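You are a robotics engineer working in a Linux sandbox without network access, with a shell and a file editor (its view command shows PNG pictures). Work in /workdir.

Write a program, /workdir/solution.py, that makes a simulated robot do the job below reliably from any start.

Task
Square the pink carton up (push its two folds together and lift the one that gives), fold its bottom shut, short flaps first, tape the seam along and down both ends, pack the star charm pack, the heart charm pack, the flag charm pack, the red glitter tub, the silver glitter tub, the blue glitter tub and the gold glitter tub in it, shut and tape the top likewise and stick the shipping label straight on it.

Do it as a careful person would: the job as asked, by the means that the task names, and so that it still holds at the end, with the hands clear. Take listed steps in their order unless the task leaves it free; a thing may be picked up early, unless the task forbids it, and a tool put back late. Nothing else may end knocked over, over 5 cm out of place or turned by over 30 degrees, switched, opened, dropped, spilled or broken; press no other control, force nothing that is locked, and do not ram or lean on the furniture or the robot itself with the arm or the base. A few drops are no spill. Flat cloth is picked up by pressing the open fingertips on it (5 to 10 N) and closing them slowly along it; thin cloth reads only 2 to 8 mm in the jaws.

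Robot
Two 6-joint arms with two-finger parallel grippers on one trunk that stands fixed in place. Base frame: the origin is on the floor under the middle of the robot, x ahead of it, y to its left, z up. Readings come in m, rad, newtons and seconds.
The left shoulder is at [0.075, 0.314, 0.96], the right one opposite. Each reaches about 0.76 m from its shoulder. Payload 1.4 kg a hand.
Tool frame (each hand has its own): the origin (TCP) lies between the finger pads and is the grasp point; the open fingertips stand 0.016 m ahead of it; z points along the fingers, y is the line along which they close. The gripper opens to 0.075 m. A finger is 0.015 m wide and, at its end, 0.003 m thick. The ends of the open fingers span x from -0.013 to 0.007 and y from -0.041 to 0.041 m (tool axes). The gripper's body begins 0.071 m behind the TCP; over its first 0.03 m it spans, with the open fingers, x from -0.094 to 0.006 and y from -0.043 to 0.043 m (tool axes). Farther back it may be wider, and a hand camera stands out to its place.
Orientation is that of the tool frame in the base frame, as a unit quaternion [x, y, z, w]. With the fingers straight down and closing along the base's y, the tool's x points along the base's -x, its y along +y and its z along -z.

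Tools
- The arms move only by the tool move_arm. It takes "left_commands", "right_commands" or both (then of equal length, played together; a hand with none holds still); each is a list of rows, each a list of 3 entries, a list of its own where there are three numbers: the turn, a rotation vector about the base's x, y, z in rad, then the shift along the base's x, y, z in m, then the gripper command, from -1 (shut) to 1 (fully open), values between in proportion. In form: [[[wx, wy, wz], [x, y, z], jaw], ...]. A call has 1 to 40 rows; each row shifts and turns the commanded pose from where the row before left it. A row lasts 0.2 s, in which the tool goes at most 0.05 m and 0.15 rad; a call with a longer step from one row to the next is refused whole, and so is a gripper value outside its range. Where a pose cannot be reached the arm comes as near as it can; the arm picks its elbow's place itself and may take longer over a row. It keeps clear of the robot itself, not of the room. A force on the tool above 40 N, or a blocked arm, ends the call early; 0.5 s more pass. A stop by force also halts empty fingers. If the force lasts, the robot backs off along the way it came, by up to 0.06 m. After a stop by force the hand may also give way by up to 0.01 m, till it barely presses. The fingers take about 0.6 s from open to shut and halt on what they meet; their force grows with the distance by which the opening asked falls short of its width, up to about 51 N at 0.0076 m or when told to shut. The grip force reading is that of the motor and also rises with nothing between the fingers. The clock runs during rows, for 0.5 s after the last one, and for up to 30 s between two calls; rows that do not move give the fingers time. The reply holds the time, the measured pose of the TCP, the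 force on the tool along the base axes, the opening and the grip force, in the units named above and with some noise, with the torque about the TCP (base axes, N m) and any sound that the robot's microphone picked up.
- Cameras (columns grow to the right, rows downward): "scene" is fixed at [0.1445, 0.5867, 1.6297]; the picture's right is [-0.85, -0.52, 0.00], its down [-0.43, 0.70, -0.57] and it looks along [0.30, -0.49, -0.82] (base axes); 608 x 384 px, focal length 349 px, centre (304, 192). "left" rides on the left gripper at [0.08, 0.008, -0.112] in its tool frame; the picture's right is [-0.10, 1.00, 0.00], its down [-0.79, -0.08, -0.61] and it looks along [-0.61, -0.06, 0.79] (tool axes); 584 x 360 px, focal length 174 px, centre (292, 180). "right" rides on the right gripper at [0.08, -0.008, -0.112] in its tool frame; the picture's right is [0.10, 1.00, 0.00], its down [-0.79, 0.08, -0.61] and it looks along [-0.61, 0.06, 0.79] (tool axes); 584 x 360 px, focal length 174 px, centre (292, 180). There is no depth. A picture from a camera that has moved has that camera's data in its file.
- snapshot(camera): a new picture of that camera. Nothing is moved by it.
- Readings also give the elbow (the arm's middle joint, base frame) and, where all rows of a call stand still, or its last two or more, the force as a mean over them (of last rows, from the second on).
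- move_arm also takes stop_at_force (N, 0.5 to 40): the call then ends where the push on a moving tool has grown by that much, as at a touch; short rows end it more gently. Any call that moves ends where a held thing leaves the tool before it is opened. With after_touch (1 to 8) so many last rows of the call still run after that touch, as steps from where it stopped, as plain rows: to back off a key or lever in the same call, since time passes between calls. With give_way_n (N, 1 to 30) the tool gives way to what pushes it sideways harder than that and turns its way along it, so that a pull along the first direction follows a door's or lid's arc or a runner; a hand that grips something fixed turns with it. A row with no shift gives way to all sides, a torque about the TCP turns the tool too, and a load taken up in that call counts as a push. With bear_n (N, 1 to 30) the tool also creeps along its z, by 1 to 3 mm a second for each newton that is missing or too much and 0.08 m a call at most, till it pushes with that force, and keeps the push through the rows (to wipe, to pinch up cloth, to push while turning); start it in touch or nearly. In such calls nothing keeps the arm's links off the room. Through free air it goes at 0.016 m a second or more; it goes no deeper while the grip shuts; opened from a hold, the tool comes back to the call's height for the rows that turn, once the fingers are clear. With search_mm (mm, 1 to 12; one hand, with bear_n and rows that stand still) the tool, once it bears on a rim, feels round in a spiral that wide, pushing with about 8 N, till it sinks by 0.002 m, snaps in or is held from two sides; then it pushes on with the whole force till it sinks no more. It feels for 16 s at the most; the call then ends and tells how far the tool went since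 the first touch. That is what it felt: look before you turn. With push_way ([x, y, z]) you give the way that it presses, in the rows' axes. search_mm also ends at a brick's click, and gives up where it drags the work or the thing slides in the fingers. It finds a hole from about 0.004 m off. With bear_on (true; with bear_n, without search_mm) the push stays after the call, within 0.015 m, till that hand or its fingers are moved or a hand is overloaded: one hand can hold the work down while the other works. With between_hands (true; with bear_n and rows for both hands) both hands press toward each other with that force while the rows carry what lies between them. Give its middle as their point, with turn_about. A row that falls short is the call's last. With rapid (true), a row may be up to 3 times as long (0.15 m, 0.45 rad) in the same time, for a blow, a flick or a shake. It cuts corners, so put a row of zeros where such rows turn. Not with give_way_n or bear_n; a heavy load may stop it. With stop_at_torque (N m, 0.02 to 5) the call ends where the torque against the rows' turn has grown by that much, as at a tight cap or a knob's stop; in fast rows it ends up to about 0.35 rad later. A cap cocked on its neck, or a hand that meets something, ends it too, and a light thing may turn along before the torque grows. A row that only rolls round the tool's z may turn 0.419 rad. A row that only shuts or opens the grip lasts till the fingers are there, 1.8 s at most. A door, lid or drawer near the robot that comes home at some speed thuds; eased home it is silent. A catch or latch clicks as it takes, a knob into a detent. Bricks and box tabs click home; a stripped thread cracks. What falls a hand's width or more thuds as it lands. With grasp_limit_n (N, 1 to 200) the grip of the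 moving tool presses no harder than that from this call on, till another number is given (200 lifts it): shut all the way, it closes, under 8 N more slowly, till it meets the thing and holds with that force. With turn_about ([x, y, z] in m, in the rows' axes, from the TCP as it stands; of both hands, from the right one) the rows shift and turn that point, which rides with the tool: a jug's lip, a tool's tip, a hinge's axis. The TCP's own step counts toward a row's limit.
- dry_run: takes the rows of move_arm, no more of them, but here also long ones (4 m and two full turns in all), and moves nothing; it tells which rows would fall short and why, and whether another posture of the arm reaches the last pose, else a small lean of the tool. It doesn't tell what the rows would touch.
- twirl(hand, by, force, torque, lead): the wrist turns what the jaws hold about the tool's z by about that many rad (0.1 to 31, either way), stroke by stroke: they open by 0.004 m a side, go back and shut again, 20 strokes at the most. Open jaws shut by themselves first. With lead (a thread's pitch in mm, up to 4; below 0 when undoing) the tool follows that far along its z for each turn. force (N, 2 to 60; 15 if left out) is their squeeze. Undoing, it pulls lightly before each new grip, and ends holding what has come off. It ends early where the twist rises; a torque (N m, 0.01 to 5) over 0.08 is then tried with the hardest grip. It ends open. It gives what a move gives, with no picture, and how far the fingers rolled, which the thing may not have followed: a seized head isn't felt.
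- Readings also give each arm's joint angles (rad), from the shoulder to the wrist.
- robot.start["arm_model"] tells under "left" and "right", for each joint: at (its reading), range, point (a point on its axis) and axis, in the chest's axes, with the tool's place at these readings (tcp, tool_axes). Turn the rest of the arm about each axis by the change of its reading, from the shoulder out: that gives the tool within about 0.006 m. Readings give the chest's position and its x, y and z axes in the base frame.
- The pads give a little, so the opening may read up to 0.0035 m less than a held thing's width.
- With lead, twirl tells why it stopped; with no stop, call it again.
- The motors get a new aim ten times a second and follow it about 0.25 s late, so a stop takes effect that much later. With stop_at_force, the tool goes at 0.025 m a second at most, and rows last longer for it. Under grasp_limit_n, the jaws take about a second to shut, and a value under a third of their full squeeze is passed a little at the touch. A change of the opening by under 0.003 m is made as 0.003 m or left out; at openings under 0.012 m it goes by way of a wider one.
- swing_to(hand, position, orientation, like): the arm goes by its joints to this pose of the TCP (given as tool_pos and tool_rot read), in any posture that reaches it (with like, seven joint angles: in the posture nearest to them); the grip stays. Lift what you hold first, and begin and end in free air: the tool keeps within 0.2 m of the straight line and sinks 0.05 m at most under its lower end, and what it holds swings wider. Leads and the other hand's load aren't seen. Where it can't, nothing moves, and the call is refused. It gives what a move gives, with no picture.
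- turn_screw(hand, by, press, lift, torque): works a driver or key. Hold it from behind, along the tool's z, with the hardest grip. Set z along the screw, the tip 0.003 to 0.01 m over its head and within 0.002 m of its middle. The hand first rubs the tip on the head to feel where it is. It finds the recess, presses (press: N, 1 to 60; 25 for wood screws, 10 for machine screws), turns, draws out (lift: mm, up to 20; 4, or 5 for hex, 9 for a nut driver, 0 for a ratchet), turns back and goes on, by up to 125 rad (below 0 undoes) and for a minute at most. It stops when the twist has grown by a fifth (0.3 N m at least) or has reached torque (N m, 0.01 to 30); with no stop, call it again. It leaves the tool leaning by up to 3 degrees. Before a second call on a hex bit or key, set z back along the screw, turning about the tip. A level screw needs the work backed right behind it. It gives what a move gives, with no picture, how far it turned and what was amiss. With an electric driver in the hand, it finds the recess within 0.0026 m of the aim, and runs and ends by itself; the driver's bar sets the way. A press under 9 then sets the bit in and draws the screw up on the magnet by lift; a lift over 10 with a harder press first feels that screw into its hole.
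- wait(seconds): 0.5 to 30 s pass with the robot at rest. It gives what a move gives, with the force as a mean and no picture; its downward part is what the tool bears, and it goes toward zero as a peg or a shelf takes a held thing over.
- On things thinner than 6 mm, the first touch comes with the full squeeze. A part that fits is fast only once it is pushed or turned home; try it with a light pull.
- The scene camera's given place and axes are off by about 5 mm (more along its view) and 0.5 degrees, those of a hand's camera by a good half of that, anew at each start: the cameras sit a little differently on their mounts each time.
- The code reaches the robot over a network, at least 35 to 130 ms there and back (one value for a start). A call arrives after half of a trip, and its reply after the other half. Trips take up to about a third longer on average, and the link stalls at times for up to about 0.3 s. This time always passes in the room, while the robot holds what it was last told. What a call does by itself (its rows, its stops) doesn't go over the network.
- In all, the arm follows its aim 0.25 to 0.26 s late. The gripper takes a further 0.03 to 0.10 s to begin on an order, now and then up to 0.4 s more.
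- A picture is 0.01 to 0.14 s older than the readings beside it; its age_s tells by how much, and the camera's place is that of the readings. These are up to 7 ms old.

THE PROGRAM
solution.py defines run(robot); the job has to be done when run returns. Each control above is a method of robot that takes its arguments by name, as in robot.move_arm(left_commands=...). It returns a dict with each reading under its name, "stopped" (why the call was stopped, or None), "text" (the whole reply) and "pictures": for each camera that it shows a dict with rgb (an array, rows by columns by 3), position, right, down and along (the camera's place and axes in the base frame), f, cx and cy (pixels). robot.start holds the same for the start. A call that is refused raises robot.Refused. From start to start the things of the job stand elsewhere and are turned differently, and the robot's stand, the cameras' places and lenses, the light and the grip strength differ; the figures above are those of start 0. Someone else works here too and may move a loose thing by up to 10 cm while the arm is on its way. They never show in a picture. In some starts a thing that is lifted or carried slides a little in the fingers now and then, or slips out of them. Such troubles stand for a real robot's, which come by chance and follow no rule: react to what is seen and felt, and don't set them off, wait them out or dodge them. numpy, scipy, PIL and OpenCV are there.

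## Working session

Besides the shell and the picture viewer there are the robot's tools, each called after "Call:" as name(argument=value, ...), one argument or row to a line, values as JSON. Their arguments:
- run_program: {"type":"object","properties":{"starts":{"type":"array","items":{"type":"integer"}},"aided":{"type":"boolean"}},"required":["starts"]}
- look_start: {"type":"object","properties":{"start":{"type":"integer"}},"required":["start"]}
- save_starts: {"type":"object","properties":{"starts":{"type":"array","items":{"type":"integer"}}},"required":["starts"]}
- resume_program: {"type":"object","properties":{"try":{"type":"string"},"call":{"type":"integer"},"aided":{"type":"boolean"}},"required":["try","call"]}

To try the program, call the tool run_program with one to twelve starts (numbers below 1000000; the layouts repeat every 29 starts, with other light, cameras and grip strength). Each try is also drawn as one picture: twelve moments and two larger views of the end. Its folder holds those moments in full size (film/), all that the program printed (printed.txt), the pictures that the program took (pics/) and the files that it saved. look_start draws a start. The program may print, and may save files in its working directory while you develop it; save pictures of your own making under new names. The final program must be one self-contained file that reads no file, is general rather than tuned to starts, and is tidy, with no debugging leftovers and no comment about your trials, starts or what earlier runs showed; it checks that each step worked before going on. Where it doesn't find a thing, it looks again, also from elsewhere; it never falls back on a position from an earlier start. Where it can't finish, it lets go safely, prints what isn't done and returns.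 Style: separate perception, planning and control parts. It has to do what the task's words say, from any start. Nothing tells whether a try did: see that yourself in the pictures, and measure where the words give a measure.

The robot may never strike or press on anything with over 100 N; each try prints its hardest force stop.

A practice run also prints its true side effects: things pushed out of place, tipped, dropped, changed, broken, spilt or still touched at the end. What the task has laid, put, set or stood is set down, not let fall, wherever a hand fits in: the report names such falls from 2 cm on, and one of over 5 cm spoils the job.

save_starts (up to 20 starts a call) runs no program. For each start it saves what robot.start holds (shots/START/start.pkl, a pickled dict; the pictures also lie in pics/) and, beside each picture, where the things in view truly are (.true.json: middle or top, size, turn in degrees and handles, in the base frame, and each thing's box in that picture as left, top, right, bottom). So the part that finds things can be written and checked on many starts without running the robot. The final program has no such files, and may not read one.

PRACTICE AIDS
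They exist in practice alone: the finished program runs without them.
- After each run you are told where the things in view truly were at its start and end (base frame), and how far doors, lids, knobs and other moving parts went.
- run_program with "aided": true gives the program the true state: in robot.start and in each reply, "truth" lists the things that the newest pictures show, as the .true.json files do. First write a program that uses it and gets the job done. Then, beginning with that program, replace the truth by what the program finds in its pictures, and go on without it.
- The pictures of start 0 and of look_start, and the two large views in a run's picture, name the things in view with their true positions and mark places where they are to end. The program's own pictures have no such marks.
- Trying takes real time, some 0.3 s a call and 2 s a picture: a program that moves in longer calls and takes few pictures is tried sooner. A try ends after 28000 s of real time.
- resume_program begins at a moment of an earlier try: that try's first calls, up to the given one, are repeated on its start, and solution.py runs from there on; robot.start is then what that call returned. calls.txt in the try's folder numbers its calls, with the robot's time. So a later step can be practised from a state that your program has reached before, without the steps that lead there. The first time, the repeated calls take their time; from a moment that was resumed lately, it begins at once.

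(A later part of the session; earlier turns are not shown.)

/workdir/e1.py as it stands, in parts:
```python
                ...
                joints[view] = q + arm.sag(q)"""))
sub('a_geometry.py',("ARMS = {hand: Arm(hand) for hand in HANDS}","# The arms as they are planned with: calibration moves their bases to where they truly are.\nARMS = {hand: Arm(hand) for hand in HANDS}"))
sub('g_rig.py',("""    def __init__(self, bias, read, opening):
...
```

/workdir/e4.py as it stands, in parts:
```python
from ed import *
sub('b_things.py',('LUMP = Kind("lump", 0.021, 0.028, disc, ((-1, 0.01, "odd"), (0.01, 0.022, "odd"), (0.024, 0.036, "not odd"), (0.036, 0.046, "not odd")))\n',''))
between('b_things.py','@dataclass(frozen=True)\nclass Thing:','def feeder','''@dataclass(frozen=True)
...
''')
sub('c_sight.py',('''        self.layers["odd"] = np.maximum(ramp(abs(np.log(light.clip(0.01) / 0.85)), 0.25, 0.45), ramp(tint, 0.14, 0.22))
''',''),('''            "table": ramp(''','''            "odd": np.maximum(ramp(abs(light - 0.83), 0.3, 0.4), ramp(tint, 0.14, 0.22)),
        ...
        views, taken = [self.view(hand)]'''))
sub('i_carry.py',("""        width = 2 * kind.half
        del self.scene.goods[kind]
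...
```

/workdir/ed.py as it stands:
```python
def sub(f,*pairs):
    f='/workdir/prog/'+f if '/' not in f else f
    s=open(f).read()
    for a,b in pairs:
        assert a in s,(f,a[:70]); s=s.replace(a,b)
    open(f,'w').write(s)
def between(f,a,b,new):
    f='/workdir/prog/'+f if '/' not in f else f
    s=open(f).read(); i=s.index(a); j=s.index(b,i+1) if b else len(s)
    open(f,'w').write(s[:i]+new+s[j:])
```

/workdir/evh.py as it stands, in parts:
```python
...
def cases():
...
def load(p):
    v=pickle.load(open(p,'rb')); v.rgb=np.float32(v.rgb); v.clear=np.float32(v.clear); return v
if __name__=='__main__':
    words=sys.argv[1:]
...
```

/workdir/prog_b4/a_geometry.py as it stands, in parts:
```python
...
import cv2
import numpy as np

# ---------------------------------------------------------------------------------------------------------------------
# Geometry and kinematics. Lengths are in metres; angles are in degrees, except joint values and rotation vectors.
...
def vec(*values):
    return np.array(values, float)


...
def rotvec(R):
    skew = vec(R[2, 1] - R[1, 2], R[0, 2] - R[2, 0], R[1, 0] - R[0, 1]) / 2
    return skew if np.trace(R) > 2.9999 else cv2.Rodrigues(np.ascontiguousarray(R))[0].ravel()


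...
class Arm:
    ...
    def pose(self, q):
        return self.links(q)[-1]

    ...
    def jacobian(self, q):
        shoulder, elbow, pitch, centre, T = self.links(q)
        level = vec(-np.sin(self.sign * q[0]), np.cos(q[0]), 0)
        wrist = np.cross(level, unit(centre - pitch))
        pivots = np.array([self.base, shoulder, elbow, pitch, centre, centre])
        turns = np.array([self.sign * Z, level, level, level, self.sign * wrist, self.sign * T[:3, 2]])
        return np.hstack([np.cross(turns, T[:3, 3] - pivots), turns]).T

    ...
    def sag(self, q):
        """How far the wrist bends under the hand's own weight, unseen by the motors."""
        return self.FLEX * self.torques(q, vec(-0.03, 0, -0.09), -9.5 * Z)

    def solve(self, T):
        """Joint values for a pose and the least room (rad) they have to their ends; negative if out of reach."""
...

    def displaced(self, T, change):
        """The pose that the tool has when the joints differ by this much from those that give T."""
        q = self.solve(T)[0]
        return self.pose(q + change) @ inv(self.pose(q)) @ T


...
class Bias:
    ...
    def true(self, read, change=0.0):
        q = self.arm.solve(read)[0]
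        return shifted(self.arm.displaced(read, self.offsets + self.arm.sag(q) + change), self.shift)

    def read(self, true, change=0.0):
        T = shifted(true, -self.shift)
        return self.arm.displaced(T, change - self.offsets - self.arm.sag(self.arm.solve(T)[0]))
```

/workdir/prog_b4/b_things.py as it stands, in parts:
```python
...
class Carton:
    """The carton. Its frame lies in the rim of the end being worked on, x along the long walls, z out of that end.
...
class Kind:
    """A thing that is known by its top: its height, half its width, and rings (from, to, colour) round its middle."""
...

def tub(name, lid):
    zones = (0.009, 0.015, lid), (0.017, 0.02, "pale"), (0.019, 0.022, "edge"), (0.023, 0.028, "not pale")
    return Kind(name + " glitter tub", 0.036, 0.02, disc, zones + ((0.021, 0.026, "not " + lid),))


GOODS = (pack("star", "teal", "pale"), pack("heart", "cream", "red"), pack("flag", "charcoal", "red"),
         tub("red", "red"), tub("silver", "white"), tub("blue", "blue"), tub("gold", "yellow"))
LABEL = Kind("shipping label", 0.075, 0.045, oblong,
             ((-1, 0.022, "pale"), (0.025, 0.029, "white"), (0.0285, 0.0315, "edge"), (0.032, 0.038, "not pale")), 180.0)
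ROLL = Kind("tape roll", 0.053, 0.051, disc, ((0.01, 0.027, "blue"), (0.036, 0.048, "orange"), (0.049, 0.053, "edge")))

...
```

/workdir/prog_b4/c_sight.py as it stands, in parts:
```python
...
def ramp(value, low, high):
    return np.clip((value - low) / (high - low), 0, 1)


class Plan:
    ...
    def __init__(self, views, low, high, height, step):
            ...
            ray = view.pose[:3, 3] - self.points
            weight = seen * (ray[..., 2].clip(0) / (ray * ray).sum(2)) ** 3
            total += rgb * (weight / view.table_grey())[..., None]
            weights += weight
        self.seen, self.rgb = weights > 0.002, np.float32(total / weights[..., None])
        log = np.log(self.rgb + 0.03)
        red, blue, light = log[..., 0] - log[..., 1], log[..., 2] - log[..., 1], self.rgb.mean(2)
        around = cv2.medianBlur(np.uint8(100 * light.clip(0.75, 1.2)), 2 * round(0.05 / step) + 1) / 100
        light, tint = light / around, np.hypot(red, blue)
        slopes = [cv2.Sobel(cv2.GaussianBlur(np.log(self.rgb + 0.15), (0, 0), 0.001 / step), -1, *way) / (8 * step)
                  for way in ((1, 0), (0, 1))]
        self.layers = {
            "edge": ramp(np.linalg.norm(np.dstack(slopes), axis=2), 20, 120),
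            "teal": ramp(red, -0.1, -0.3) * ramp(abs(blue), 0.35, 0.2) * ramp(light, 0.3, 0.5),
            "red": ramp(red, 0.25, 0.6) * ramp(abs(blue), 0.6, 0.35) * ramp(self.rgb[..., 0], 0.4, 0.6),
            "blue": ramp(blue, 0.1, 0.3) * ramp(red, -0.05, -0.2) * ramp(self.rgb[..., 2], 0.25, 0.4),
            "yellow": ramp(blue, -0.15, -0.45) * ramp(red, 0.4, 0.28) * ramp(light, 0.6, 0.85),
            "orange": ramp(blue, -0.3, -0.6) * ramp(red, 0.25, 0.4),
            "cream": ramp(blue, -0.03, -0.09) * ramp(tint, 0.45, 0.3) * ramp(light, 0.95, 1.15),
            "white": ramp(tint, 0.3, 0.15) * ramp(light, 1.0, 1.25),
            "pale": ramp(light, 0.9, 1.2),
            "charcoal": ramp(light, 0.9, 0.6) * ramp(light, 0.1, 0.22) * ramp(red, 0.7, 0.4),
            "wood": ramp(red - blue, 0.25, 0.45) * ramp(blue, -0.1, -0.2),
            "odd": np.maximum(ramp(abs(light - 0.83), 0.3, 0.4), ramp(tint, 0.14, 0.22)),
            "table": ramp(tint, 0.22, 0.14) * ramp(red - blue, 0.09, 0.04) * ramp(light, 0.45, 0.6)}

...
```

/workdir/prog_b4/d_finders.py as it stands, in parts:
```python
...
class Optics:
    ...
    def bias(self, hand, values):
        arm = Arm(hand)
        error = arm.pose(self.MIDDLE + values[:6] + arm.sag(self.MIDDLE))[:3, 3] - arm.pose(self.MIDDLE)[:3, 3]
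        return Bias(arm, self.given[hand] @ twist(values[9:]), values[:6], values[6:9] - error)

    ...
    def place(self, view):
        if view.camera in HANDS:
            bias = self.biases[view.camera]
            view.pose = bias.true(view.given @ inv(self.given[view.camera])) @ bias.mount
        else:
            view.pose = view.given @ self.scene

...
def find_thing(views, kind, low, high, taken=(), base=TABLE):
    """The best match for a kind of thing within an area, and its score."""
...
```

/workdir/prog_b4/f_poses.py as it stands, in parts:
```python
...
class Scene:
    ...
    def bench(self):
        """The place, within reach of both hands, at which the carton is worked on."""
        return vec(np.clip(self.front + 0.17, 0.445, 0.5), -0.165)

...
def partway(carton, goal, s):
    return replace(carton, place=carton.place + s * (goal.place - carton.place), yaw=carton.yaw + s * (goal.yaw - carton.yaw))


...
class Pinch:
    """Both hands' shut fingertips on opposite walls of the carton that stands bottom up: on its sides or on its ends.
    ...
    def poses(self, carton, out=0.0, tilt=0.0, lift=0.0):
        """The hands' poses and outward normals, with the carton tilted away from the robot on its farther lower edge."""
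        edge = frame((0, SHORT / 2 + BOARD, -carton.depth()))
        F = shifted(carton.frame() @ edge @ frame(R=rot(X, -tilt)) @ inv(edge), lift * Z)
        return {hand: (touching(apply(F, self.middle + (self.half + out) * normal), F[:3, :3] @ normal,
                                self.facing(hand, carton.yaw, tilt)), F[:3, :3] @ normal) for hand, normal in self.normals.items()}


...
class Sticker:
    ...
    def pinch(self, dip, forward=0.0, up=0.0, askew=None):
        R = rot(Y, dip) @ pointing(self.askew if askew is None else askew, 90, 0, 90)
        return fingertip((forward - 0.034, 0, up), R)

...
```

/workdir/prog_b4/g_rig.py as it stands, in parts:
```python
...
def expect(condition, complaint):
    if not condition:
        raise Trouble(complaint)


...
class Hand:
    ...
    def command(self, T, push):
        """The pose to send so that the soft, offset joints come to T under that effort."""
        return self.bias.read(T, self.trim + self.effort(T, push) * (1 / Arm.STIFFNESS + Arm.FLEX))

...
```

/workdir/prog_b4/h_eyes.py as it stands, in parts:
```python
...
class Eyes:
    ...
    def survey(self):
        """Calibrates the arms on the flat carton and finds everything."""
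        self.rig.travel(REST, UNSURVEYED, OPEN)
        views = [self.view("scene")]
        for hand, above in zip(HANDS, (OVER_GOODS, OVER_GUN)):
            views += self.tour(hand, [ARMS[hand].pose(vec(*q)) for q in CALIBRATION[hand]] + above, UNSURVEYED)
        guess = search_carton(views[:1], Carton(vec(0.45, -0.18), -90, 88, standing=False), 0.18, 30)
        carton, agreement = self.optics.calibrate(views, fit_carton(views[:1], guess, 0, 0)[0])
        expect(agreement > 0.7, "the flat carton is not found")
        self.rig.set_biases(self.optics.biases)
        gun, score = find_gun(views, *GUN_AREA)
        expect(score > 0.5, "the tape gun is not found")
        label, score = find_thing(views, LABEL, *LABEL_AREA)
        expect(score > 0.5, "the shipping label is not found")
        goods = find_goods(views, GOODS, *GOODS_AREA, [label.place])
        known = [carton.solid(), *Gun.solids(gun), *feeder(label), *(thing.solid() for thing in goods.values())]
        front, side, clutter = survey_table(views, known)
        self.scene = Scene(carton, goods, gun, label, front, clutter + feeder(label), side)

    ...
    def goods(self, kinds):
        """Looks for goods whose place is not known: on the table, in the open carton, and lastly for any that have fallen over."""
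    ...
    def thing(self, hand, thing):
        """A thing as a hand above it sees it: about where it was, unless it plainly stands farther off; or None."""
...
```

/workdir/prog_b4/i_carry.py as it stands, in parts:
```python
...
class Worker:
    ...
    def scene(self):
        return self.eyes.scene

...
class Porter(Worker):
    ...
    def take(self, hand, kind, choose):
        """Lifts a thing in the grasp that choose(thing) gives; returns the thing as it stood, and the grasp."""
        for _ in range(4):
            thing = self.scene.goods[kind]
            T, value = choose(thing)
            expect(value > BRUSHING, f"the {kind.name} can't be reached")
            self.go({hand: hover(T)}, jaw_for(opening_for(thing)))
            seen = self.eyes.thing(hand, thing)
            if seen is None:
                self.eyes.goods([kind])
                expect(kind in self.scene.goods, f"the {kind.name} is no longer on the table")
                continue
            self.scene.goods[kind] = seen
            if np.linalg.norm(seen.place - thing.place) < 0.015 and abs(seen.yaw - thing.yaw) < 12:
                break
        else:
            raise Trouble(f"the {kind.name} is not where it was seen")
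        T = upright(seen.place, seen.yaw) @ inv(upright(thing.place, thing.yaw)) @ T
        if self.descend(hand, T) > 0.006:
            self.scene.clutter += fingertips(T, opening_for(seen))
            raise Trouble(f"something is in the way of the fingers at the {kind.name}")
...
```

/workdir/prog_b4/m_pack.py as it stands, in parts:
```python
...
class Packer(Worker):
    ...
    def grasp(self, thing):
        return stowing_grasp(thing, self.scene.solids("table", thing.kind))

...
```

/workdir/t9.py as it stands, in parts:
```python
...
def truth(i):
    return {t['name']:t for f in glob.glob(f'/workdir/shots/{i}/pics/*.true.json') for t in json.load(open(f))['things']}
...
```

```bash
cd /workdir; cp -r prog prog_b4_copy 2>/dev/null; rm -rf prog_b4_copy; cat > e5.py <<'EOF'
from ed import *
sub('c_sight.py',
('''        light, tint = light / around, np.hypot(red, blue)
''','''        ridge = cv2.morphologyEx(np.log(light + 0.03), cv2.MORPH_TOPHAT, np.ones((2 * round(0.004 / step) + 1,) * 2))
        light, tint = light / around, np.hypot(red, blue)
'''),
('''            "pale": ramp(light, 0.9, 1.2),
''','''            "pale": ramp(light, 0.9, 1.2),
            "grey": ramp(tint, 0.25, 0.12) * ramp(light, 0.55, 0.75),
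            "rim": ramp(ridge, 0.02, 0.1),
'''),
('ramp(red, 0.4, 0.28) * ramp(light, 0.6, 0.85)','ramp(red, 0.42, 0.32) * ramp(light, 0.4, 0.6)'))
EOF
python3 e5.py; cat > evt.py <<'EOF'
from evh import *
import os
Z0=lambda lid:((0.009,0.015,lid),(0.017,0.02,"pale"),(0.019,0.022,"edge"),(0.023,0.028,"not pale"),(0.021,0.026,"not "+lid))
VAR={'old':lambda lid:Z0(lid.replace('grey','white')),
 'rim':lambda lid:((0.009,0.015,lid),(0.0165,0.02,"rim"),(0.019,0.022,"edge"),(0.023,0.028,"not rim"),(0.021,0.026,"not "+lid) if lid!='grey' else (0.0,0.01,'grey')),
 'rim2':lambda lid:((0.009,0.015,lid),(0.0165,0.02,"rim"),(0.0165,0.02,"grey"),(0.023,0.028,"not rim"),(0.021,0.026,"not "+lid) if lid!='grey' else (0.012,0.015,'not rim')),
}
LID={'red':'red','silver':'grey','blue':'blue','gold':'yellow'}
def run(V,name,c,others,R,tag,wide):
    k0=next(k for k in GOODS if k.name==name)
    for var,z in VAR.items():
        kind=replace(k0,zones=z(LID[name.split()[0]]))
        th,s=find_thing(V,kind,c-0.02,c+0.02,others)
        s2=find_thing(V,kind,*wide,others+[c])[1]
        R.setdefault((name,var),[]).append((float(s),np.linalg.norm(th.place-c)*1e3,float(s2),tag))
def report(R):
    for name,r in sorted(R.items()):
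        r.sort(); print(name,len(r),'low',[(round(a,2),int(b)) for a,b,_,p in r[:5]],'med',round(np.median([x[0] for x in r]),2),'err',round(np.mean([x[1] for x in r]),1),'off',sum(b>14 for a,b,_,p in r),'false',np.round(sorted(x[2] for x in r)[-4:],2))
if __name__=='__main__':
  R={}
  if sys.argv[1]=='hover':
    for p,name in cases()[::1]:
        if not any(w in name for w in sys.argv[2:]) or not os.path.exists(p): continue
        v=load(p); t=v.truth.get(name)
        if not t or t.get('tilt') or t['centre'][2]>0.76 : continue
        c=np.array(t['centre'][:2])
        if np.linalg.norm(v.pose[:2,3]-c)>0.25: continue
        others=[np.array(x['centre'][:2]) for n,x in v.truth.items() if n!=name and ('tub' in n or 'pack' in n)]
        run([v],name,c,others,R,p,(c-0.11,c+0.11))
  else:
    from tv import D,true
    for i in D:
        T=true(i)
        for name in T:
            if 'tub' in name and any(w in name for w in sys.argv[2:]):
                run(D[i][1],name,np.array(T[name]['centre'][:2]),[np.array(T['shipping label']['centre'][:2])]+[np.array(x['centre'][:2]) for n,x in T.items() if n!=name and ('tub' in n or 'pack' in n) and 'silver' in name],R,i,GOODS_AREA)
  report(R)
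EOF
export OMP_NUM_THREADS=1; (python3 evt.py hover silver gold > /tmp/h.txt 2>&1 &) ; python3 evt.py survey silver gold red blue; sleep 20; cat /tmp/h.txt
```

```text
('blue glitter tub', 'old') 12 low [(0.56, 9), (0.73, 5), (0.77, 1), (0.83, 5), (0.83, 4)] med 0.84 err 4.1 off 0 false [  0.4   0.4   0.5   0.5]
('blue glitter tub', 'rim') 12 low [(0.61, 6), (0.78, 5), (0.79, 1), (0.83, 3), (0.85, 5)] med 0.88 err 3.9 off 0 false [  0.4   0.4   0.5   0.5]
('blue glitter tub', 'rim2') 12 low [(0.78, 6), (0.8, 1), (0.82, 2), (0.88, 4), (0.89, 1)] med 0.92 err 3.5 off 0 false [  0.4   0.4   0.5   0.5]
('gold glitter tub', 'old') 12 low [(0.73, 1), (0.78, 5), (0.82, 6), (0.9, 3), (0.91, 1)] med 0.92 err 3.5 off 0 false [  0.6   0.6   0.6   0.6]
('gold glitter tub', 'rim') 12 low [(0.69, 1), (0.85, 6), (0.87, 5), (0.94, 6), (0.95, 1)] med 0.95 err 3.5 off 0 false [  0.6   0.6   0.6   0.6]
('gold glitter tub', 'rim2') 12 low [(0.71, 1), (0.84, 6), (0.9, 4), (0.9, 1), (0.92, 5)] med 0.92 err 3.3 off 0 false [  0.5   0.5   0.5   0.5]
('red glitter tub', 'old') 12 low [(0.63, 6), (0.8, 3), (0.85, 4), (0.88, 1), (0.9, 1)] med 0.9 err 3.2 off 0 false [  0.7   0.7   0.7   0.7]
('red glitter tub', 'rim') 12 low [(0.66, 6), (0.86, 3), (0.9, 3), (0.9, 1), (0.91, 2)] med 0.92 err 3.2 off 0 false [  0.7   0.7   0.7   0.8]
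('red glitter tub', 'rim2') 12 low [(0.72, 7), (0.87, 2), (0.88, 1), (0.9, 3), (0.9, 2)] med 0.91 err 3.0 off 0 false [  0.8   0.8   0.8   0.8]
('silver glitter tub', 'old') 12 low [(0.73, 5), (0.75, 6), (0.78, 5), (0.82, 4), (0.89, 1)] med 0.89 err 2.8 off 0 false [  0.7   0.7   0.7   0.8]
('silver glitter tub', 'rim') 12 low [(0.69, 6), (0.69, 6), (0.73, 4), (0.81, 2), (0.82, 1)] med 0.86 err 2.9 off 0 false [  0.7   0.7   0.7   0.7]
('silver glitter tub', 'rim2') 12 low [(0.73, 3), (0.75, 10), (0.75, 10), (0.77, 3), (0.77, 3)] med 0.81 err 3.7 off 0 false [  0.8   0.8   0.8   0.8]
('gold glitter tub', 'old') 111 low [(0.68, 6), (0.69, 7), (0.73, 3), (0.8, 3), (0.8, 10)] med 0.95 err 4.1 off 1 false [0.59 0.6  0.6  0.62]
('gold glitter tub', 'rim') 111 low [(0.76, 9), (0.77, 7), (0.77, 3), (0.82, 11), (0.83, 10)] med 0.96 err 4.1 off 1 false [0.61 0.61 0.61 0.61]
('gold glitter tub', 'rim2') 111 low [(0.77, 3), (0.79, 5), (0.81, 11), (0.82, 6), (0.84, 3)] med 0.93 err 3.7 off 1 false [0.53 0.53 0.54 0.55]
('silver glitter tub', 'old') 129 low [(0.45, 36), (0.45, 9), (0.46, 29), (0.46, 37), (0.47, 36)] med 0.89 err 7.3 off 12 false [0.7  0.7  0.71 0.72]
('silver glitter tub', 'rim') 129 low [(0.45, 3), (0.68, 2), (0.69, 7), (0.74, 2), (0.76, 3)] med 0.89 err 3.9 off 0 false [0.71 0.71 0.73 0.73]
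('silver glitter tub', 'rim2') 129 low [(0.51, 30), (0.72, 17), (0.73, 16), (0.73, 10), (0.73, 16)] med 0.89 err 4.2 off 7 false [0.79 0.79 0.8  0.81]
```

```bash
cd /workdir; python3 - <<'EOF'
s=open('evt.py').read()
a=s.index("VAR={"); b=s.index("LID=")
s=s[:a]+'''VAR={'old':lambda lid:Z0(lid.replace('grey','white')),
 'rim':lambda lid:((0.009,0.015,lid),(0.0165,0.02,"rim"),(0.019,0.022,"edge"),(0.023,0.028,"not rim"),(0.021,0.026,"not "+lid) if lid!='grey' else (0.0,0.01,'grey')),
 'rimp':lambda lid:((0.0,0.015,lid),(0.0165,0.02,"rim"),(0.019,0.022,"edge"),(0.023,0.028,"not rim"),(0.0165,0.02,'pale')),
 'rime':lambda lid:((0.0,0.02,lid),(0.0165,0.02,"rim"),(0.019,0.022,"edge"),(0.023,0.028,"not rim"),(0.0165,0.02,'pale'),(0.0115,0.0145,'not rim')),
 'rimq':lambda lid:((0.0,0.02,lid),(0.0165,0.02,"rim"),(0.019,0.022,"edge"),(0.023,0.028,"not rim"),(0.0165,0.02,'pale'),(0.023,0.028,'not pale')),
}
'''+s[b:]
s=s.replace("'false',np.round(sorted(x[2] for x in r)[-4:],2))","'false',[round(x,2) for x in sorted(x[2] for x in r)[-3:]],'margin',[round(x,2) for x in sorted(x[0]-x[2] for x in r)[:5]])")
open('evt.py','w').write(s)
EOF
export OMP_NUM_THREADS=1; (python3 evt.py hover silver > /tmp/h.txt 2>&1 &) ; python3 evt.py survey silver; sleep 75; cat /tmp/h.txt
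```

```text
('silver glitter tub', 'old') 12 low [(0.73, 5), (0.75, 6), (0.78, 5), (0.82, 4), (0.89, 1)] med 0.89 err 2.8 off 0 false [0.73, 0.74, 0.78] margin [0.08, 0.13, 0.14, 0.15, 0.18]
('silver glitter tub', 'rim') 12 low [(0.69, 6), (0.69, 6), (0.73, 4), (0.81, 2), (0.82, 1)] med 0.86 err 2.9 off 0 false [0.69, 0.7, 0.71] margin [0.04, 0.04, 0.11, 0.15, 0.15]
('silver glitter tub', 'rime') 12 low [(0.67, 7), (0.69, 5), (0.72, 3), (0.79, 2), (0.81, 4)] med 0.83 err 2.9 off 0 false [0.64, 0.68, 0.69] margin [0.05, 0.09, 0.12, 0.13, 0.16]
('silver glitter tub', 'rimp') 12 low [(0.69, 6), (0.69, 6), (0.73, 4), (0.8, 2), (0.82, 1)] med 0.86 err 2.9 off 0 false [0.62, 0.66, 0.69] margin [0.07, 0.17, 0.18, 0.2, 0.2]
('silver glitter tub', 'rimq') 12 low [(0.67, 6), (0.68, 6), (0.71, 4), (0.81, 2), (0.82, 4)] med 0.84 err 2.9 off 0 false [0.59, 0.63, 0.67] margin [0.1, 0.12, 0.15, 0.15, 0.23]
('silver glitter tub', 'old') 129 low [(0.45, 36), (0.45, 9), (0.46, 29), (0.46, 37), (0.47, 36)] med 0.89 err 7.3 off 12 false [0.7, 0.71, 0.72] margin [-0.13, -0.09, -0.09, -0.09, -0.08]
('silver glitter tub', 'rim') 129 low [(0.45, 3), (0.68, 2), (0.69, 7), (0.74, 2), (0.76, 3)] med 0.89 err 3.9 off 0 false [0.71, 0.73, 0.73] margin [-0.14, 0.02, 0.11, 0.12, 0.12]
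('silver glitter tub', 'rime') 129 low [(0.47, 3), (0.61, 1), (0.63, 6), (0.65, 12), (0.65, 11)] med 0.86 err 3.9 off 0 false [0.69, 0.69, 0.71] margin [-0.02, -0.01, -0.0, 0.01, 0.04]
('silver glitter tub', 'rimp') 129 low [(0.41, 3), (0.58, 6), (0.65, 1), (0.68, 5), (0.71, 4)] med 0.87 err 3.9 off 0 false [0.7, 0.72, 0.72] margin [-0.03, 0.09, 0.09, 0.1, 0.11]
('silver glitter tub', 'rimq') 129 low [(0.47, 3), (0.61, 6), (0.66, 1), (0.69, 5), (0.72, 4)] med 0.88 err 3.9 off 0 false [0.68, 0.68, 0.7] margin [-0.02, 0.09, 0.09, 0.1, 0.11]
```

```bash
cd /workdir; cat > e5.py <<'EOF'
from ed import *
between('b_things.py','def tub(name, lid):','GOODS = (','''def tub(name, lid):
    zones = (0.0165, 0.02, "rim"), (0.023, 0.028, "not rim")
    if lid == "grey":
        zones += (0.0, 0.02, lid), (0.0165, 0.02, "pale"), (0.019, 0.022, "edge"), (0.023, 0.028, "not pale")
    else:
        zones += (0.009, 0.015, lid), (0.0165, 0.02, "grey"), (0.021, 0.026, "not " + lid)
    return Kind(name + " glitter tub", 0.036, 0.02, disc, zones)


''')
sub('b_things.py',('tub("silver", "white")','tub("silver", "grey")'))
sub('i_carry.py',('''            seen = self.eyes.thing(hand, thing)
            if seen is None:
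                self.eyes.goods([kind])
                expect(kind in self.scene.goods, f"the {kind.name} is no longer on the table")
                continue
''','''            seen = self.eyes.thing(hand, thing) or confirmed
            if seen is None:
                self.eyes.goods([kind])
                expect(kind in self.scene.goods, f"the {kind.name} is no longer on the table")
                confirmed = self.scene.goods[kind] if np.linalg.norm(self.scene.goods[kind].place - thing.place) < 0.012 else None
                continue
'''),('''        """Lifts a thing in the grasp that choose(thing) gives; returns the thing as it stood, and the grasp."""
''','''        """Lifts a thing in the grasp that choose(thing) gives; returns the thing as it stood, and the grasp.

        One that isn't made out in the hand's shadow is taken where a second look from farther off confirms it.
        """
        confirmed = None
'''))
EOF
python3 e5.py; grep -n "def between" -A12 ed.py; sed -n '/^def tub/,/^LABEL/p' prog/b_things.py; cat dry.py | head -120
```

```text
7:def between(f,a,b,new):
8-    f='/workdir/prog/'+f if '/' not in f else f
9-    s=open(f).read(); i=s.index(a); j=s.index(b,i+1) if b else len(s)
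10-    open(f,'w').write(s[:i]+new+s[j:])
def tub(name, lid):
    zones = (0.0165, 0.02, "rim"), (0.023, 0.028, "not rim")
    if lid == "grey":
        zones += (0.0, 0.02, lid), (0.0165, 0.02, "pale"), (0.019, 0.022, "edge"), (0.023, 0.028, "not pale")
    else:
        zones += (0.009, 0.015, lid), (0.0165, 0.02, "grey"), (0.021, 0.026, "not " + lid)
    return Kind(name + " glitter tub", 0.036, 0.02, disc, zones)


GOODS = (pack("star", "teal", "pale"), pack("heart", "cream", "red"), pack("flag", "charcoal", "red"),
         tub("red", "red"), tub("silver", "grey"), tub("blue", "blue"), tub("gold", "yellow"))
LABEL = Kind("shipping label", 0.075, 0.045, oblong,
"""kinematic dry run with oracle eyes: python3 dry.py [-f FIRST_STEP] [-l LAST] START.."""
import sys,os,pickle,time,traceback
sys.path.insert(0,'/workdir/prog')
from z_job import *
import z_job,h_eyes
np.set_printoptions(precision=3,suppress=True,linewidth=220)
W=pickle.load(open('/workdir/worlds.pkl','rb'))
MODS=[m for m in list(sys.modules.values()) if '/prog/' in (getattr(m,'__file__',None) or '')]
def soft(ok,why):
    if not ok and ('reach' in why or 'room' in why or 'in the way' in why): raise Trouble(why)
for m in MODS:
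    m.expect=soft; m.search_carton=lambda v,g,*a:g; m.flap_angle=lambda v,c,s,e:c.angle(s); m.gun_near=lambda v,g:g; m.tape_cover=lambda v,c:(1,1); m.fit_carton=lambda v,g,*a:(g,Fit(0,0,1,99))
FAULT=float(os.environ.get('FAULT',0))
class Fake:
    class Refused(Exception): pass
    def __init__(s,n):
        s.start=pickle.load(open(f'/workdir/shots/{n%29}/start.pkl','rb')); s.now={k:v for k,v in s.start.items() if k!='pictures'}
        s.T={h:read_pose(s.now,h) for h in HANDS}; s.worst={}; s.job=None; s.moving=[]
    def note(s,key,v,more=''):
        if v<s.worst.get(key,(9,))[0]:
            f=[f for f in traceback.extract_stack() if ('/prog/' in f.filename or f.name=='survey') and f.name not in('move','play','track','travel','go','anchor')][-1]; s.worst[key]=(v,f'{f.name}:{f.lineno}{more and chr(47)+more}')
    def put(s):
        B={}
        for h in HANDS:
            q,r=Arm(h).solve(s.T[h]); s.note('room '+h[0],r)
            s.now[h+'_tool_pos']=s.T[h][:3,3].tolist(); s.now[h+'_tool_rot']=Rotation.from_matrix(s.T[h][:3,:3]).as_quat().tolist()
            H=s.job.rig.hands[h]; B[h]=spheres_at(h,H.bias.true(s.T[h],-H.effort(H.aim,NO_PUSH)/Arm.STIFFNESS),s.now[h+'_width'],H.load)
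            sc=s.job.eyes.scene
            if sc:
                s.note('clutter',clearance(B[h],sc.clutter+STAND),f'{h[0]}{np.argmin([clearance(b[None],sc.clutter+STAND) for b in B[h]])}' if clearance(B[h],sc.clutter+STAND)<0.01 else '')
                others=sc.solids('table','carton')[len(STAND)+len(sc.clutter):]
                if others: s.note('things',clearance(B[h][[0,1,2,3,4,5,6,7,-1]],others))
            if sc and any(f.name=='travel' for f in traceback.extract_stack()) and h in s.moving:
                P=[]
                for part in sc.carton.parts()[:8]:
                    F=frame(part[0],np.column_stack([unit(part[k]-part[0]) for k in (4,2,1)])); p=apply(inv(F),part); P.append(Solid(F,p.min(0),p.max(0)))
                s.note('carton',clearance(B[h],P),f'{h[0]}{np.argmin([clearance(b[None],P) for b in B[h]])}' if clearance(B[h],P)<0.01 else '')
        big=lambda b:b[b[:,3]>0.015]
        s.note('arms',clearance(big(B['left']),STAND[:0]+[Solid(frame(),(9,9,9),(10,10,10))],big(B['right'])))
    def move_arm(s,**k):
        n=max(map(len,k.values())); s.moving=[key[:-9] for key in k]
        for i in range(n):
            for key,rows in k.items():
                h=key[:-9]; w,d,j=rows[i]; assert len(rows)==n and np.linalg.norm(d)<=0.05 and np.linalg.norm(w)<=0.15,(w,d)
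                s.T[h]=frame(s.T[h][:3,3]+d,matrix(w)@s.T[h][:3,:3]); s.now[h+'_width']=(j+1)*0.0375 if not(len(s.job.rig.hands[h].load) and FAULT) else max(0.023,(j+1)*0.0375+0.004)
            s.put()
        s.now['time']+=0.2*n+0.6; s.now['stopped']=None; s.now['heard']='rip'
        if FAULT and s.job.eyes.scene and np.random.rand()<FAULT:
            s.now['stopped']='force'; print('   fault at',[f.name for f in traceback.extract_stack() if '/prog/' in f.filename][1:5])
        return dict(s.now)
    def swing_to(s,hand,position,orientation): s.T[hand]=frame(position,Rotation.from_quat(orientation).as_matrix()); s.put(); return dict(s.now)
    def wait(s,seconds): s.now['time']+=seconds; return dict(s.now)
def world(n):
    w=W[n]
    if isinstance(w,Scene): return copy.deepcopy(w)
    c,G,goods,front,side,S,label=w; return Scene(c,{g.kind:g for g in goods},G,label,front,S+feeder(label),side)
def oracle(job,n):
    e=job.eyes
    def survey():
        job.rig.travel(REST,UNSURVEYED,OPEN); o4=np.radians(float(os.environ.get('OFF4',0))); job.rig.set_biases({h:e.optics.bias(h,np.r_[Optics.OFFSETS+[0,0,0,o4,0,0],np.zeros(9)]) for h in HANDS}); e.scene=world(n); return e.scene
    z_job.Seam.feel=lambda *a:0; z_job.Seam.miss=lambda *a:0*Z
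    e.survey=survey; e.follow_goods=lambda:False; e.view=lambda *c:None; job.gunner.gauge=lambda:None; e.thing=lambda h,t:t; e.goods=lambda k:None; e.label_on=lambda c:None; e.label_on_feeder=lambda:False; h_eyes.find_thing=lambda v,k,*a,**kw:(e.scene.label,1)
    if hasattr(sys.modules['__main__'],'more'): more(job)
exec(open('/workdir/dry_more.py').read()) if os.path.exists('/workdir/dry_more.py') else None
if __name__=='__main__':
  a=sys.argv[1:]; first=last=None; every='-v' in a; a=[x for x in a if x!='-v']
  CK=None
  if '-c' in a: k=a.index('-c'); CK=a[k+1]; del a[k:k+2]
  if '-l' in a: k=a.index('-l'); last=a[k+1]; del a[k:k+2]
  if '-f' in a: k=a.index('-f'); first=a[k+1]; del a[k:k+2]
  for n in (map(int,a) if a else W):
    for h in HANDS: ARMS[h].base=Arm(h).base
    r=Fake(n); job=r.job=Job(r); oracle(job,n); t0=time.time(); out=[]; on=not first
    done=[]
    if CK:
        c=pickle.load(open(CK,'rb')); job.rig.hands=c['hands']; job.eyes.scene=c['scene']; done=c['done']
        for h in HANDS: job.rig.hands[h].arm=ARMS[h]
        job.rig.set_biases({h:job.rig.hands[h].bias for h in HANDS})
        for name,d in c['own'].items(): (job if name=='job' else getattr(job,name)).__dict__.update(d)
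        for h in HANDS: r.T[h]=job.rig.hands[h].sent
        for h in HANDS: r.now[h+'_tool_pos']=r.T[h][:3,3].tolist(); r.now[h+'_tool_rot']=Rotation.from_matrix(r.T[h][:3,:3]).as_quat().tolist()
    for words,step in job.steps():
        if words in done: continue
        r.worst={}; on=on or first in words
        try: job.persist(step) if FAULT else step()
        except Trouble as e: out.append(f'   TROUBLE {words}: {e} {[f"{f.name}:{f.lineno}" for f in traceback.extract_tb(e.__traceback__)][1:4]}'); break
        lim={'room l':0.1,'room r':0.1,'clutter':0.004,'things':0.0,'arms':0.012,'carton':0.008}
        bad=[f'{k} {v:.3f}@{w}' for k,(v,w) in r.worst.items() if v<lim[k] or every]
        if bad and on: out.append(f'   {words}: '+', '.join(bad))
        if last and last in words: break
    print(n,''.join(k.name[0] for k in job.eyes.scene.packed),f"t={r.now['time']:.0f} cpu={time.time()-t0:.0f}",*out,sep='\n' if out else ' ')
```

```bash
cd /workdir; ls runs/061_start21/ck_09*; TRACE=1 python3 dry.py -v -c runs/061_start21/ck_09* -l 'lay the carton' 21 | tail -30; python3 - <<'EOF'
import sys,pickle,glob; sys.path.insert(0,'/workdir/prog')
from z_job import *
np.set_printoptions(precision=3,suppress=True,linewidth=200)
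c=pickle.load(open(glob.glob('/workdir/runs/061_start21/ck_09*')[0],'rb'))
for h in HANDS: b=c['hands'][h].bias; print(h,np.degrees(b.offsets),b.shift)
print(c['scene'].front,c['scene'].bench())
EOF
sed -n 484,490p runs/061_start21/calls.txt | cut -c1-300; cat dry_more.py
```

```text
runs/061_start21/ck_09_483.90.pkl
21

t=44 cpu=2
   lay the carton on its side: room l 0.387@carton:52, clutter 0.058@close:21, things 0.071@close:21, carton 0.017@carton:52, room r 0.067@part:39, arms 0.082@lead:28
left [-0.664  1.051  0.022  0.259 -3.13  -1.965] [0.005 0.003 0.005]
right [ 0.252  0.164  0.297 -8.126  1.631  0.274] [-0.035  0.002  0.006]
0.3740000000000002 [ 0.5   -0.165]
484 519.4 s move_arm
485 519.6 s snapshot
486 520.8 s move_arm
487 521.0 s snapshot
488 522.3 s move_arm
489 522.4 s snapshot
490 523.3 s move_arm
if os.environ.get('TRACE'):
    _shift=Porter.shift
    def shift(self,kind,wanted,keep_out,fits=lambda t:1.0,nested=False):
        a=self.scene.goods[kind].place.copy(); r=_shift(self,kind,wanted,keep_out,fits,nested); t=self.scene.goods[kind]
        print('    shift',kind.name,a,'->',t.place,'want',wanted,'fits %.2f'%fits(t)); return r
    Porter.shift=shift
    _rel=best_release
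    def rel(hand,thing,grasp,places,solids,fits):
        r=_rel(hand,thing,grasp,places,solids,fits)
        if r[0] is None:
            held=inv(upright(thing.place,thing.yaw))@grasp
            print('     none',thing.kind.name,hand,len(places),'yaw',bearing(grasp[:,2]),'pitch',np.degrees(np.arccos(-grasp[2,2])),[round(comfort(hand,thing,upright(p,thing.yaw)@held,solids),1) for p in places[::8]])
        return r
    import i_carry; i_carry.best_release=rel
```

```bash
cd /workdir; python3 - <<'EOF'
import sys,pickle,glob; sys.path.insert(0,'/workdir/prog')
from z_job import *
np.set_printoptions(precision=2,suppress=True,linewidth=200)
c=pickle.load(open(glob.glob('/workdir/runs/061_start21/ck_09*')[0],'rb'))
H=c['hands']['right']; sc=c['scene']; pinch=Pinch(True)
carton=replace(sc.carton,place=sc.bench(),yaw=ACROSS)
lying = Carton(vec(max(0.48, sc.front + 0.17), carton.place[1]), ACROSS, -carton.lean, standing=False, floored=True)
foot = replace(carton, place=lying.place - (WALL / 2 + FLAP + SHORT / 2 + BOARD) * vec(-sin(ACROSS), cos(ACROSS)))
for cart,tilt,lift in [(carton,0,.025)]+[(partway(carton,foot,s),s*46,.018) for s in (1/3,2/3,1)]+[(foot,t,0) for t in (46,58,72,85,90)]:
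  o=[]
  for h in HANDS:
    T,n=pinch.poses(cart,tilt=tilt,lift=lift)[h]; H=c['hands'][h]
    o+=[H.arm.solve(T)[0],Arm(h).solve(H.command(T,-12*n))[0]]
  print(round(tilt),*o)
for f in sorted(glob.glob('/workdir/runs/0[56]*/ck_01*')):
    c=pickle.load(open(f,'rb'))
    if f[14:17]>='058': print(f[14:26],[round(float(np.degrees(c['hands'][h].bias.offsets[3])),1) for h in HANDS],end='; ')
EOF
```

```text
0 [ 0.64  0.45  2.04 -0.52  1.49  0.36] [ 0.67  0.43  2.03 -0.61  1.43  0.44] [-0.26  0.46  1.9  -0.01  0.64 -0.31] [-0.24  0.46  1.9   0.17  0.46 -0.26]
15 [ 0.62  0.43  1.88 -0.14  1.38  0.5 ] [ 0.64  0.41  1.87 -0.25  1.33  0.58] [-0.24  0.52  1.61  0.52  0.71 -0.37] [-0.23  0.52  1.61  0.72  0.54 -0.33]
31 [0.58 0.49 1.67 0.18 1.25 0.62] [0.6  0.47 1.66 0.07 1.21 0.7 ] [-0.23  0.67  1.26  0.99  0.8  -0.39] [-0.21  0.67  1.26  1.19  0.62 -0.35]
46 [0.55 0.6  1.47 0.45 1.11 0.7 ] [0.57 0.58 1.47 0.33 1.07 0.78] [-0.21  0.92  0.85  1.41  0.88 -0.38] [-0.2   0.91  0.85  1.61  0.71 -0.34]
46 [0.55 0.62 1.51 0.38 1.11 0.7 ] [0.57 0.6  1.51 0.27 1.07 0.78] [-0.21  0.91  0.92  1.33  0.88 -0.38] [-0.2   0.91  0.92  1.53  0.71 -0.34]
58 [0.52 0.7  1.45 0.34 1.13 0.65] [0.55 0.68 1.44 0.23 1.09 0.73] [-0.2   1.    0.81  1.28  0.86 -0.37] [-0.19  1.    0.81  1.47  0.68 -0.32]
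72 [0.5  0.78 1.4  0.25 1.15 0.6 ] [0.52 0.76 1.39 0.14 1.11 0.68] [-0.19  1.09  0.74  1.17  0.84 -0.35] [-0.17  1.09  0.74  1.36  0.66 -0.31]
85 [0.48 0.87 1.38 0.13 1.17 0.55] [0.51 0.84 1.38 0.03 1.13 0.63] [-0.18  1.14  0.75  1.01  0.81 -0.33] [-0.17  1.14  0.75  1.2   0.64 -0.29]
90 [0.48 0.9  1.38 0.08 1.18 0.54] [ 0.51  0.88  1.38 -0.02  1.13  0.62] [-0.18  1.16  0.78  0.93  0.81 -0.33] [-0.16  1.15  0.78  1.12  0.63 -0.29]Traceback (most recent call last):
  File "<stdin>", line 16, in <module>
AttributeError: Can't get attribute 'Refused' on <module '__main__' from '<stdin>'>
```

```bash
cd /workdir; sed -n 1,22p prog/a_geometry.py; cat > e5.py <<'EOF'
from ed import *
sub('a_geometry.py',('''    def displaced(self, T, change):''','''    def attainable(self, T):
        """The pose itself if it is within reach, else a near one that is: its turn gives way sooner than its place."""
        q, room = self.solve(T)
        if room > 0.02:
            return T
        low, high, weights = self.LOW + 0.02, self.HIGH - 0.02, vec(1, 1, 1, 0.06, 0.06, 0.06)
        low[2] = self.FORE_TILT + 0.14
        for _ in range(3):
            q = q.clip(low, high)
            here = self.pose(q)
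            miss = np.r_[T[:3, 3] - here[:3, 3], rotvec(T[:3, :3] @ here[:3, :3].T)]
            bounds = np.maximum(low - q, -0.1), np.minimum(high - q, 0.1)
            q = q + lsq_linear(weights[:, None] * self.jacobian(q), weights * miss, bounds, method="bvls").x
        return self.pose(q)

    def displaced(self, T, change):'''),
('''        return self.arm.displaced(T, change - self.offsets - self.arm.sag(self.arm.solve(T)[0]))''',
'''        return self.arm.attainable(self.arm.displaced(T, change - self.offsets - self.arm.sag(self.arm.solve(T)[0])))'''),
('import numpy as np\n','import numpy as np\nfrom scipy.optimize import lsq_linear\n'))
EOF
python3 e5.py; grep -n "\.read(" prog/*.py; cat build.py
```

```text
"""Squares up a flat carton, tapes its bottom, packs it, tapes its top and labels it, with two soft arms."""
import copy
import itertools
import re
from dataclasses import dataclass, replace
from functools import partial

import cv2
import numpy as np

# ---------------------------------------------------------------------------------------------------------------------
# Geometry and kinematics. Lengths are in metres; angles are in degrees, except joint values and rotation vectors.
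# ---------------------------------------------------------------------------------------------------------------------

HANDS = ("left", "right")
SIDE = {"left": 1.0, "right": -1.0}
OTHER = {"left": "right", "right": "left"}
X, Y, Z = np.eye(3)
DOWN = np.diag([-1.0, 1.0, -1.0])
TABLE = 0.74


prog/g_rig.py:51:        return self.bias.read(T, self.trim + self.effort(T, push) * (1 / Arm.STIFFNESS + Arm.FLEX))
prog/g_rig.py:107:            hand.aim, hand.bias = biases[name].true(hand.bias.read(hand.aim)), biases[name]
"""python3 build.py [OUT]: joins prog/ into one self-contained file"""
import glob,re,sys
parts=[]; extra=[]
for f in sorted(glob.glob('/workdir/prog/[a-z]_*.py')):
    t=open(f).read()
    if parts:
        extra+=re.findall(r'^from scipy.*\n',t,re.M)
        t=re.sub(r'^from \S+ import .*\n','',t,flags=re.M).lstrip('\n')
    parts.append(t.rstrip('\n')+'\n')
text='\n\n'.join(parts).replace('import numpy as np\n','import numpy as np\n'+''.join(sorted(set(extra))),1)
out=sys.argv[1] if len(sys.argv)>1 else '/workdir/solution.py'
open(out,'w').write(text); compile(text,out,'exec'); print(out,text.count('\n'),'lines')
import ast,collections
names=[n.name if hasattr(n,'name') else None for n in ast.parse(text).body]
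for n in ast.parse(text).body:
    if isinstance(n,ast.Assign): names+=[x.id for t in n.targets for x in ast.walk(t) if isinstance(x,ast.Name)]
print('defined twice:',[k for k,v in collections.Counter(names).items() if k and v>1])
```

```bash
cd /workdir; sed -i 's/^from scipy.optimize import lsq_linear$/from scipy.optimize import lsq_linear/' prog/a_geometry.py; python3 - <<'EOF'
s=open('/workdir/build.py').read()
s=s.replace("""    if parts:
        extra+=re.findall(r'^from scipy.*\\n',t,re.M)
""","""    extra+=re.findall(r'^from scipy.*\\n',t,re.M); t=re.sub(r'^from scipy.*\\n','',t,flags=re.M)
    if parts:
""")
open('/workdir/build.py','w').write(s)
EOF
python3 build.py /tmp/s.py; awk '/^== 23 /,0' runs/061_start23/printed.txt | grep -v "carton \[\|glitter\|charm" | cut -c1-230 | head -40; grep "gun \[" runs/061_start23/printed.txt | cut -c1-150
```

```text
/tmp/s.py 3047 lines
defined twice: []
== 23 tape the top: t=1120.6 call 997
   gun [152] (427,-724,769) y22 d(13,0,0) err(9,1,0) 0.1
      ! {'right hand out of reach, approached as far as the arm can': "row 2 (row 2: the arm can't take that pose from this posture; short by 0.019 m and 0.017 rad)"}

## TROUBLE call 1000 t=1125 put the gun back: the arm was stopped: right hand out of reach, approached as far as the arm can ['put_back:271', 'carry_to:264', 'take:210', 'descend:25', 'track:184']
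[1125] descend:25 r(364,-751,800) e(0,0,0) F(-2,6,0) w60 | 
Trying again: the arm was stopped: right hand out of reach, approached as far as the arm can.
[1127] back_off:52 l(415,-24,1076) e(2,-1,3) F(-5,4,-3) w0 r(320,-760,833) e(2,-2,0) F(-1,2,0) w60 | 

## TROUBLE call 1011 t=1137 put the gun back: the right hand can't reach where it has to go ['put_back:271', 'carry_to:264', 'take:201', 'go:19', 'travel:215']
Trying again: the right hand can't reach where it has to go.
[1139] back_off:52 l(414,-20,1075) e(3,-2,4) F(-4,4,-3) w0 r(419,-305,1071) e(3,-2,-1) F(-4,1,-3) w60 | 

## TROUBLE call 1020 t=1146 put the gun back: the right hand can't reach where it has to go ['put_back:271', 'carry_to:264', 'take:201', 'go:19', 'travel:215']
TROUBLE put the gun back : the right hand can't reach where it has to go @ ['persist:87', 'put_back:271', 'carry_to:264', 'take:201']
C(542,-100,792) y-40 t90 btf=90 bw=93 ftf=90 ltf=90 lw=87 rtf=90 rw=87
[1148] back_off:52 l(416,-17,1075) e(3,-1,4) F(-4,3,-3) w0 r(416,-305,1070) e(3,-2,-1) F(-4,2,-3) w60 | 
                                                                                                                                                                                                                                      
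   gun [21] (549,-632,769) y12 d(7,2,0) err(4,1,0) -0.2
   gun [22] (415,-736,769) y10 d(0,-2,0) err(0,0,0) 0.3
   gun [56] (414,-738,769) y10 d(-2,-2,0) err(-1,-2,0) 0.1
   gun [60] (417,-733,769) y17 d(2,0,0) err(-3,-3,0) -0.3
   gun [141] (424,-727,769) y18 d(8,3,0) err(4,3,0) 0.7
   gun [142] (417,-731,769) y15 d(4,-2,0) err(5,1,0) -0.1
   gun [143] (408,-736,769) y14 d(-10,-3,0) err(-4,-4,0) -0.8
   gun [147] (415,-729,769) y21 d(2,0,0) err(-3,-4,0) -0.7
   gun [152] (427,-724,769) y22 d(13,0,0) err(9,1,0) 0.1
```

```bash
cd /workdir; grep -n "TROUBLE\|^== " runs/061_start15/printed.txt | cut -c1-200; grep "flag charm" runs/061_start15/printed.txt | awk '{print $(NF-6),$(NF-5),$(NF-4),$(NF-3)}' | uniq | awk 'NR%3==1' | head -40 | paste - - - -
```

```text
4:== 1 find the things: t=84.4 call 45
6:== 2 lay the gun aside: t=85.5 call 46
68:== 3 make room: t=175.6 call 122
102:== 4 square the carton up: t=213.0 call 179
124:== 5 stand it bottom up: t=240.6 call 195
171:== 6 fold the bottom's short flaps: t=297.6 call 238
207:== 7 start the bottom's first long flap: t=339.7 call 293
231:## TROUBLE call 326 t=360 fold the bottom's long flaps: a long flap sprang back ['fold_long_flaps:210', 'expect:18']
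265:## TROUBLE call 369 t=392 fold the bottom's long flaps: a long flap sprang back ['fold_long_flaps:210', 'expect:18']
299:== 8 fold the bottom's long flaps: t=425.7 call 413
404:== 9 tape the bottom: t=561.7 call 563
449:== 10 lay the carton on its side: t=611.5 call 626
470:== 11 stand it upright: t=638.5 call 642
492:== 12 open its top wide: t=654.7 call 658
520:== 13 pack 1 of the goods: t=714.5 call 693
548:== 14 pack 2 of the goods: t=766.6 call 726
575:== 15 pack 3 of the goods: t=823.7 call 759
603:== 16 pack 4 of the goods: t=884.6 call 801
630:== 17 pack 5 of the goods: t=941.9 call 834
657:== 18 pack 6 of the goods: t=991.9 call 867
659:## TROUBLE call 868 t=993 pack 7 of the goods: the flag charm pack can't be reached ['pack:54', 'stow:59', 'take:65', 'expect:18']
668:## TROUBLE call 878 t=1007 pack 7 of the goods: the flag charm pack can't be reached ['pack:54', 'stow:59', 'take:65', 'expect:18']
678:## TROUBLE call 888 t=1020 pack 7 of the goods: the flag charm pack can't be reached ['pack:54', 'stow:59', 'take:65', 'expect:18']
679:TROUBLE pack 7 of the goods : the flag charm pack can't be reached @ ['persist:87', 'pack:54', 'stow:59', 'take:65']
33] (699,-186) s0.72 err(311,-227)	38] (735,-139) s0.52 err(347,-180)	44] (810,-178) s0.44 err(422,-219)	50] (573,-305) s0.00 err(185,-346)
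53] (816,-169) s0.52 err(428,-210)	65] (728,-166) s0.58 err(340,-207)	77] (701,-196) s0.66 err(313,-237)	89] (707,-173) s0.64 err(319,-214)
100] (711,-175) s0.70 err(323,-216)	108] (709,-181) s0.70 err(321,-222)	114] (699,-193) s0.50 err(311,-234)	the flag charm pack
can't be reached ['pack:54',	164] (741,-149) s0.48 err(347,-163)		
```

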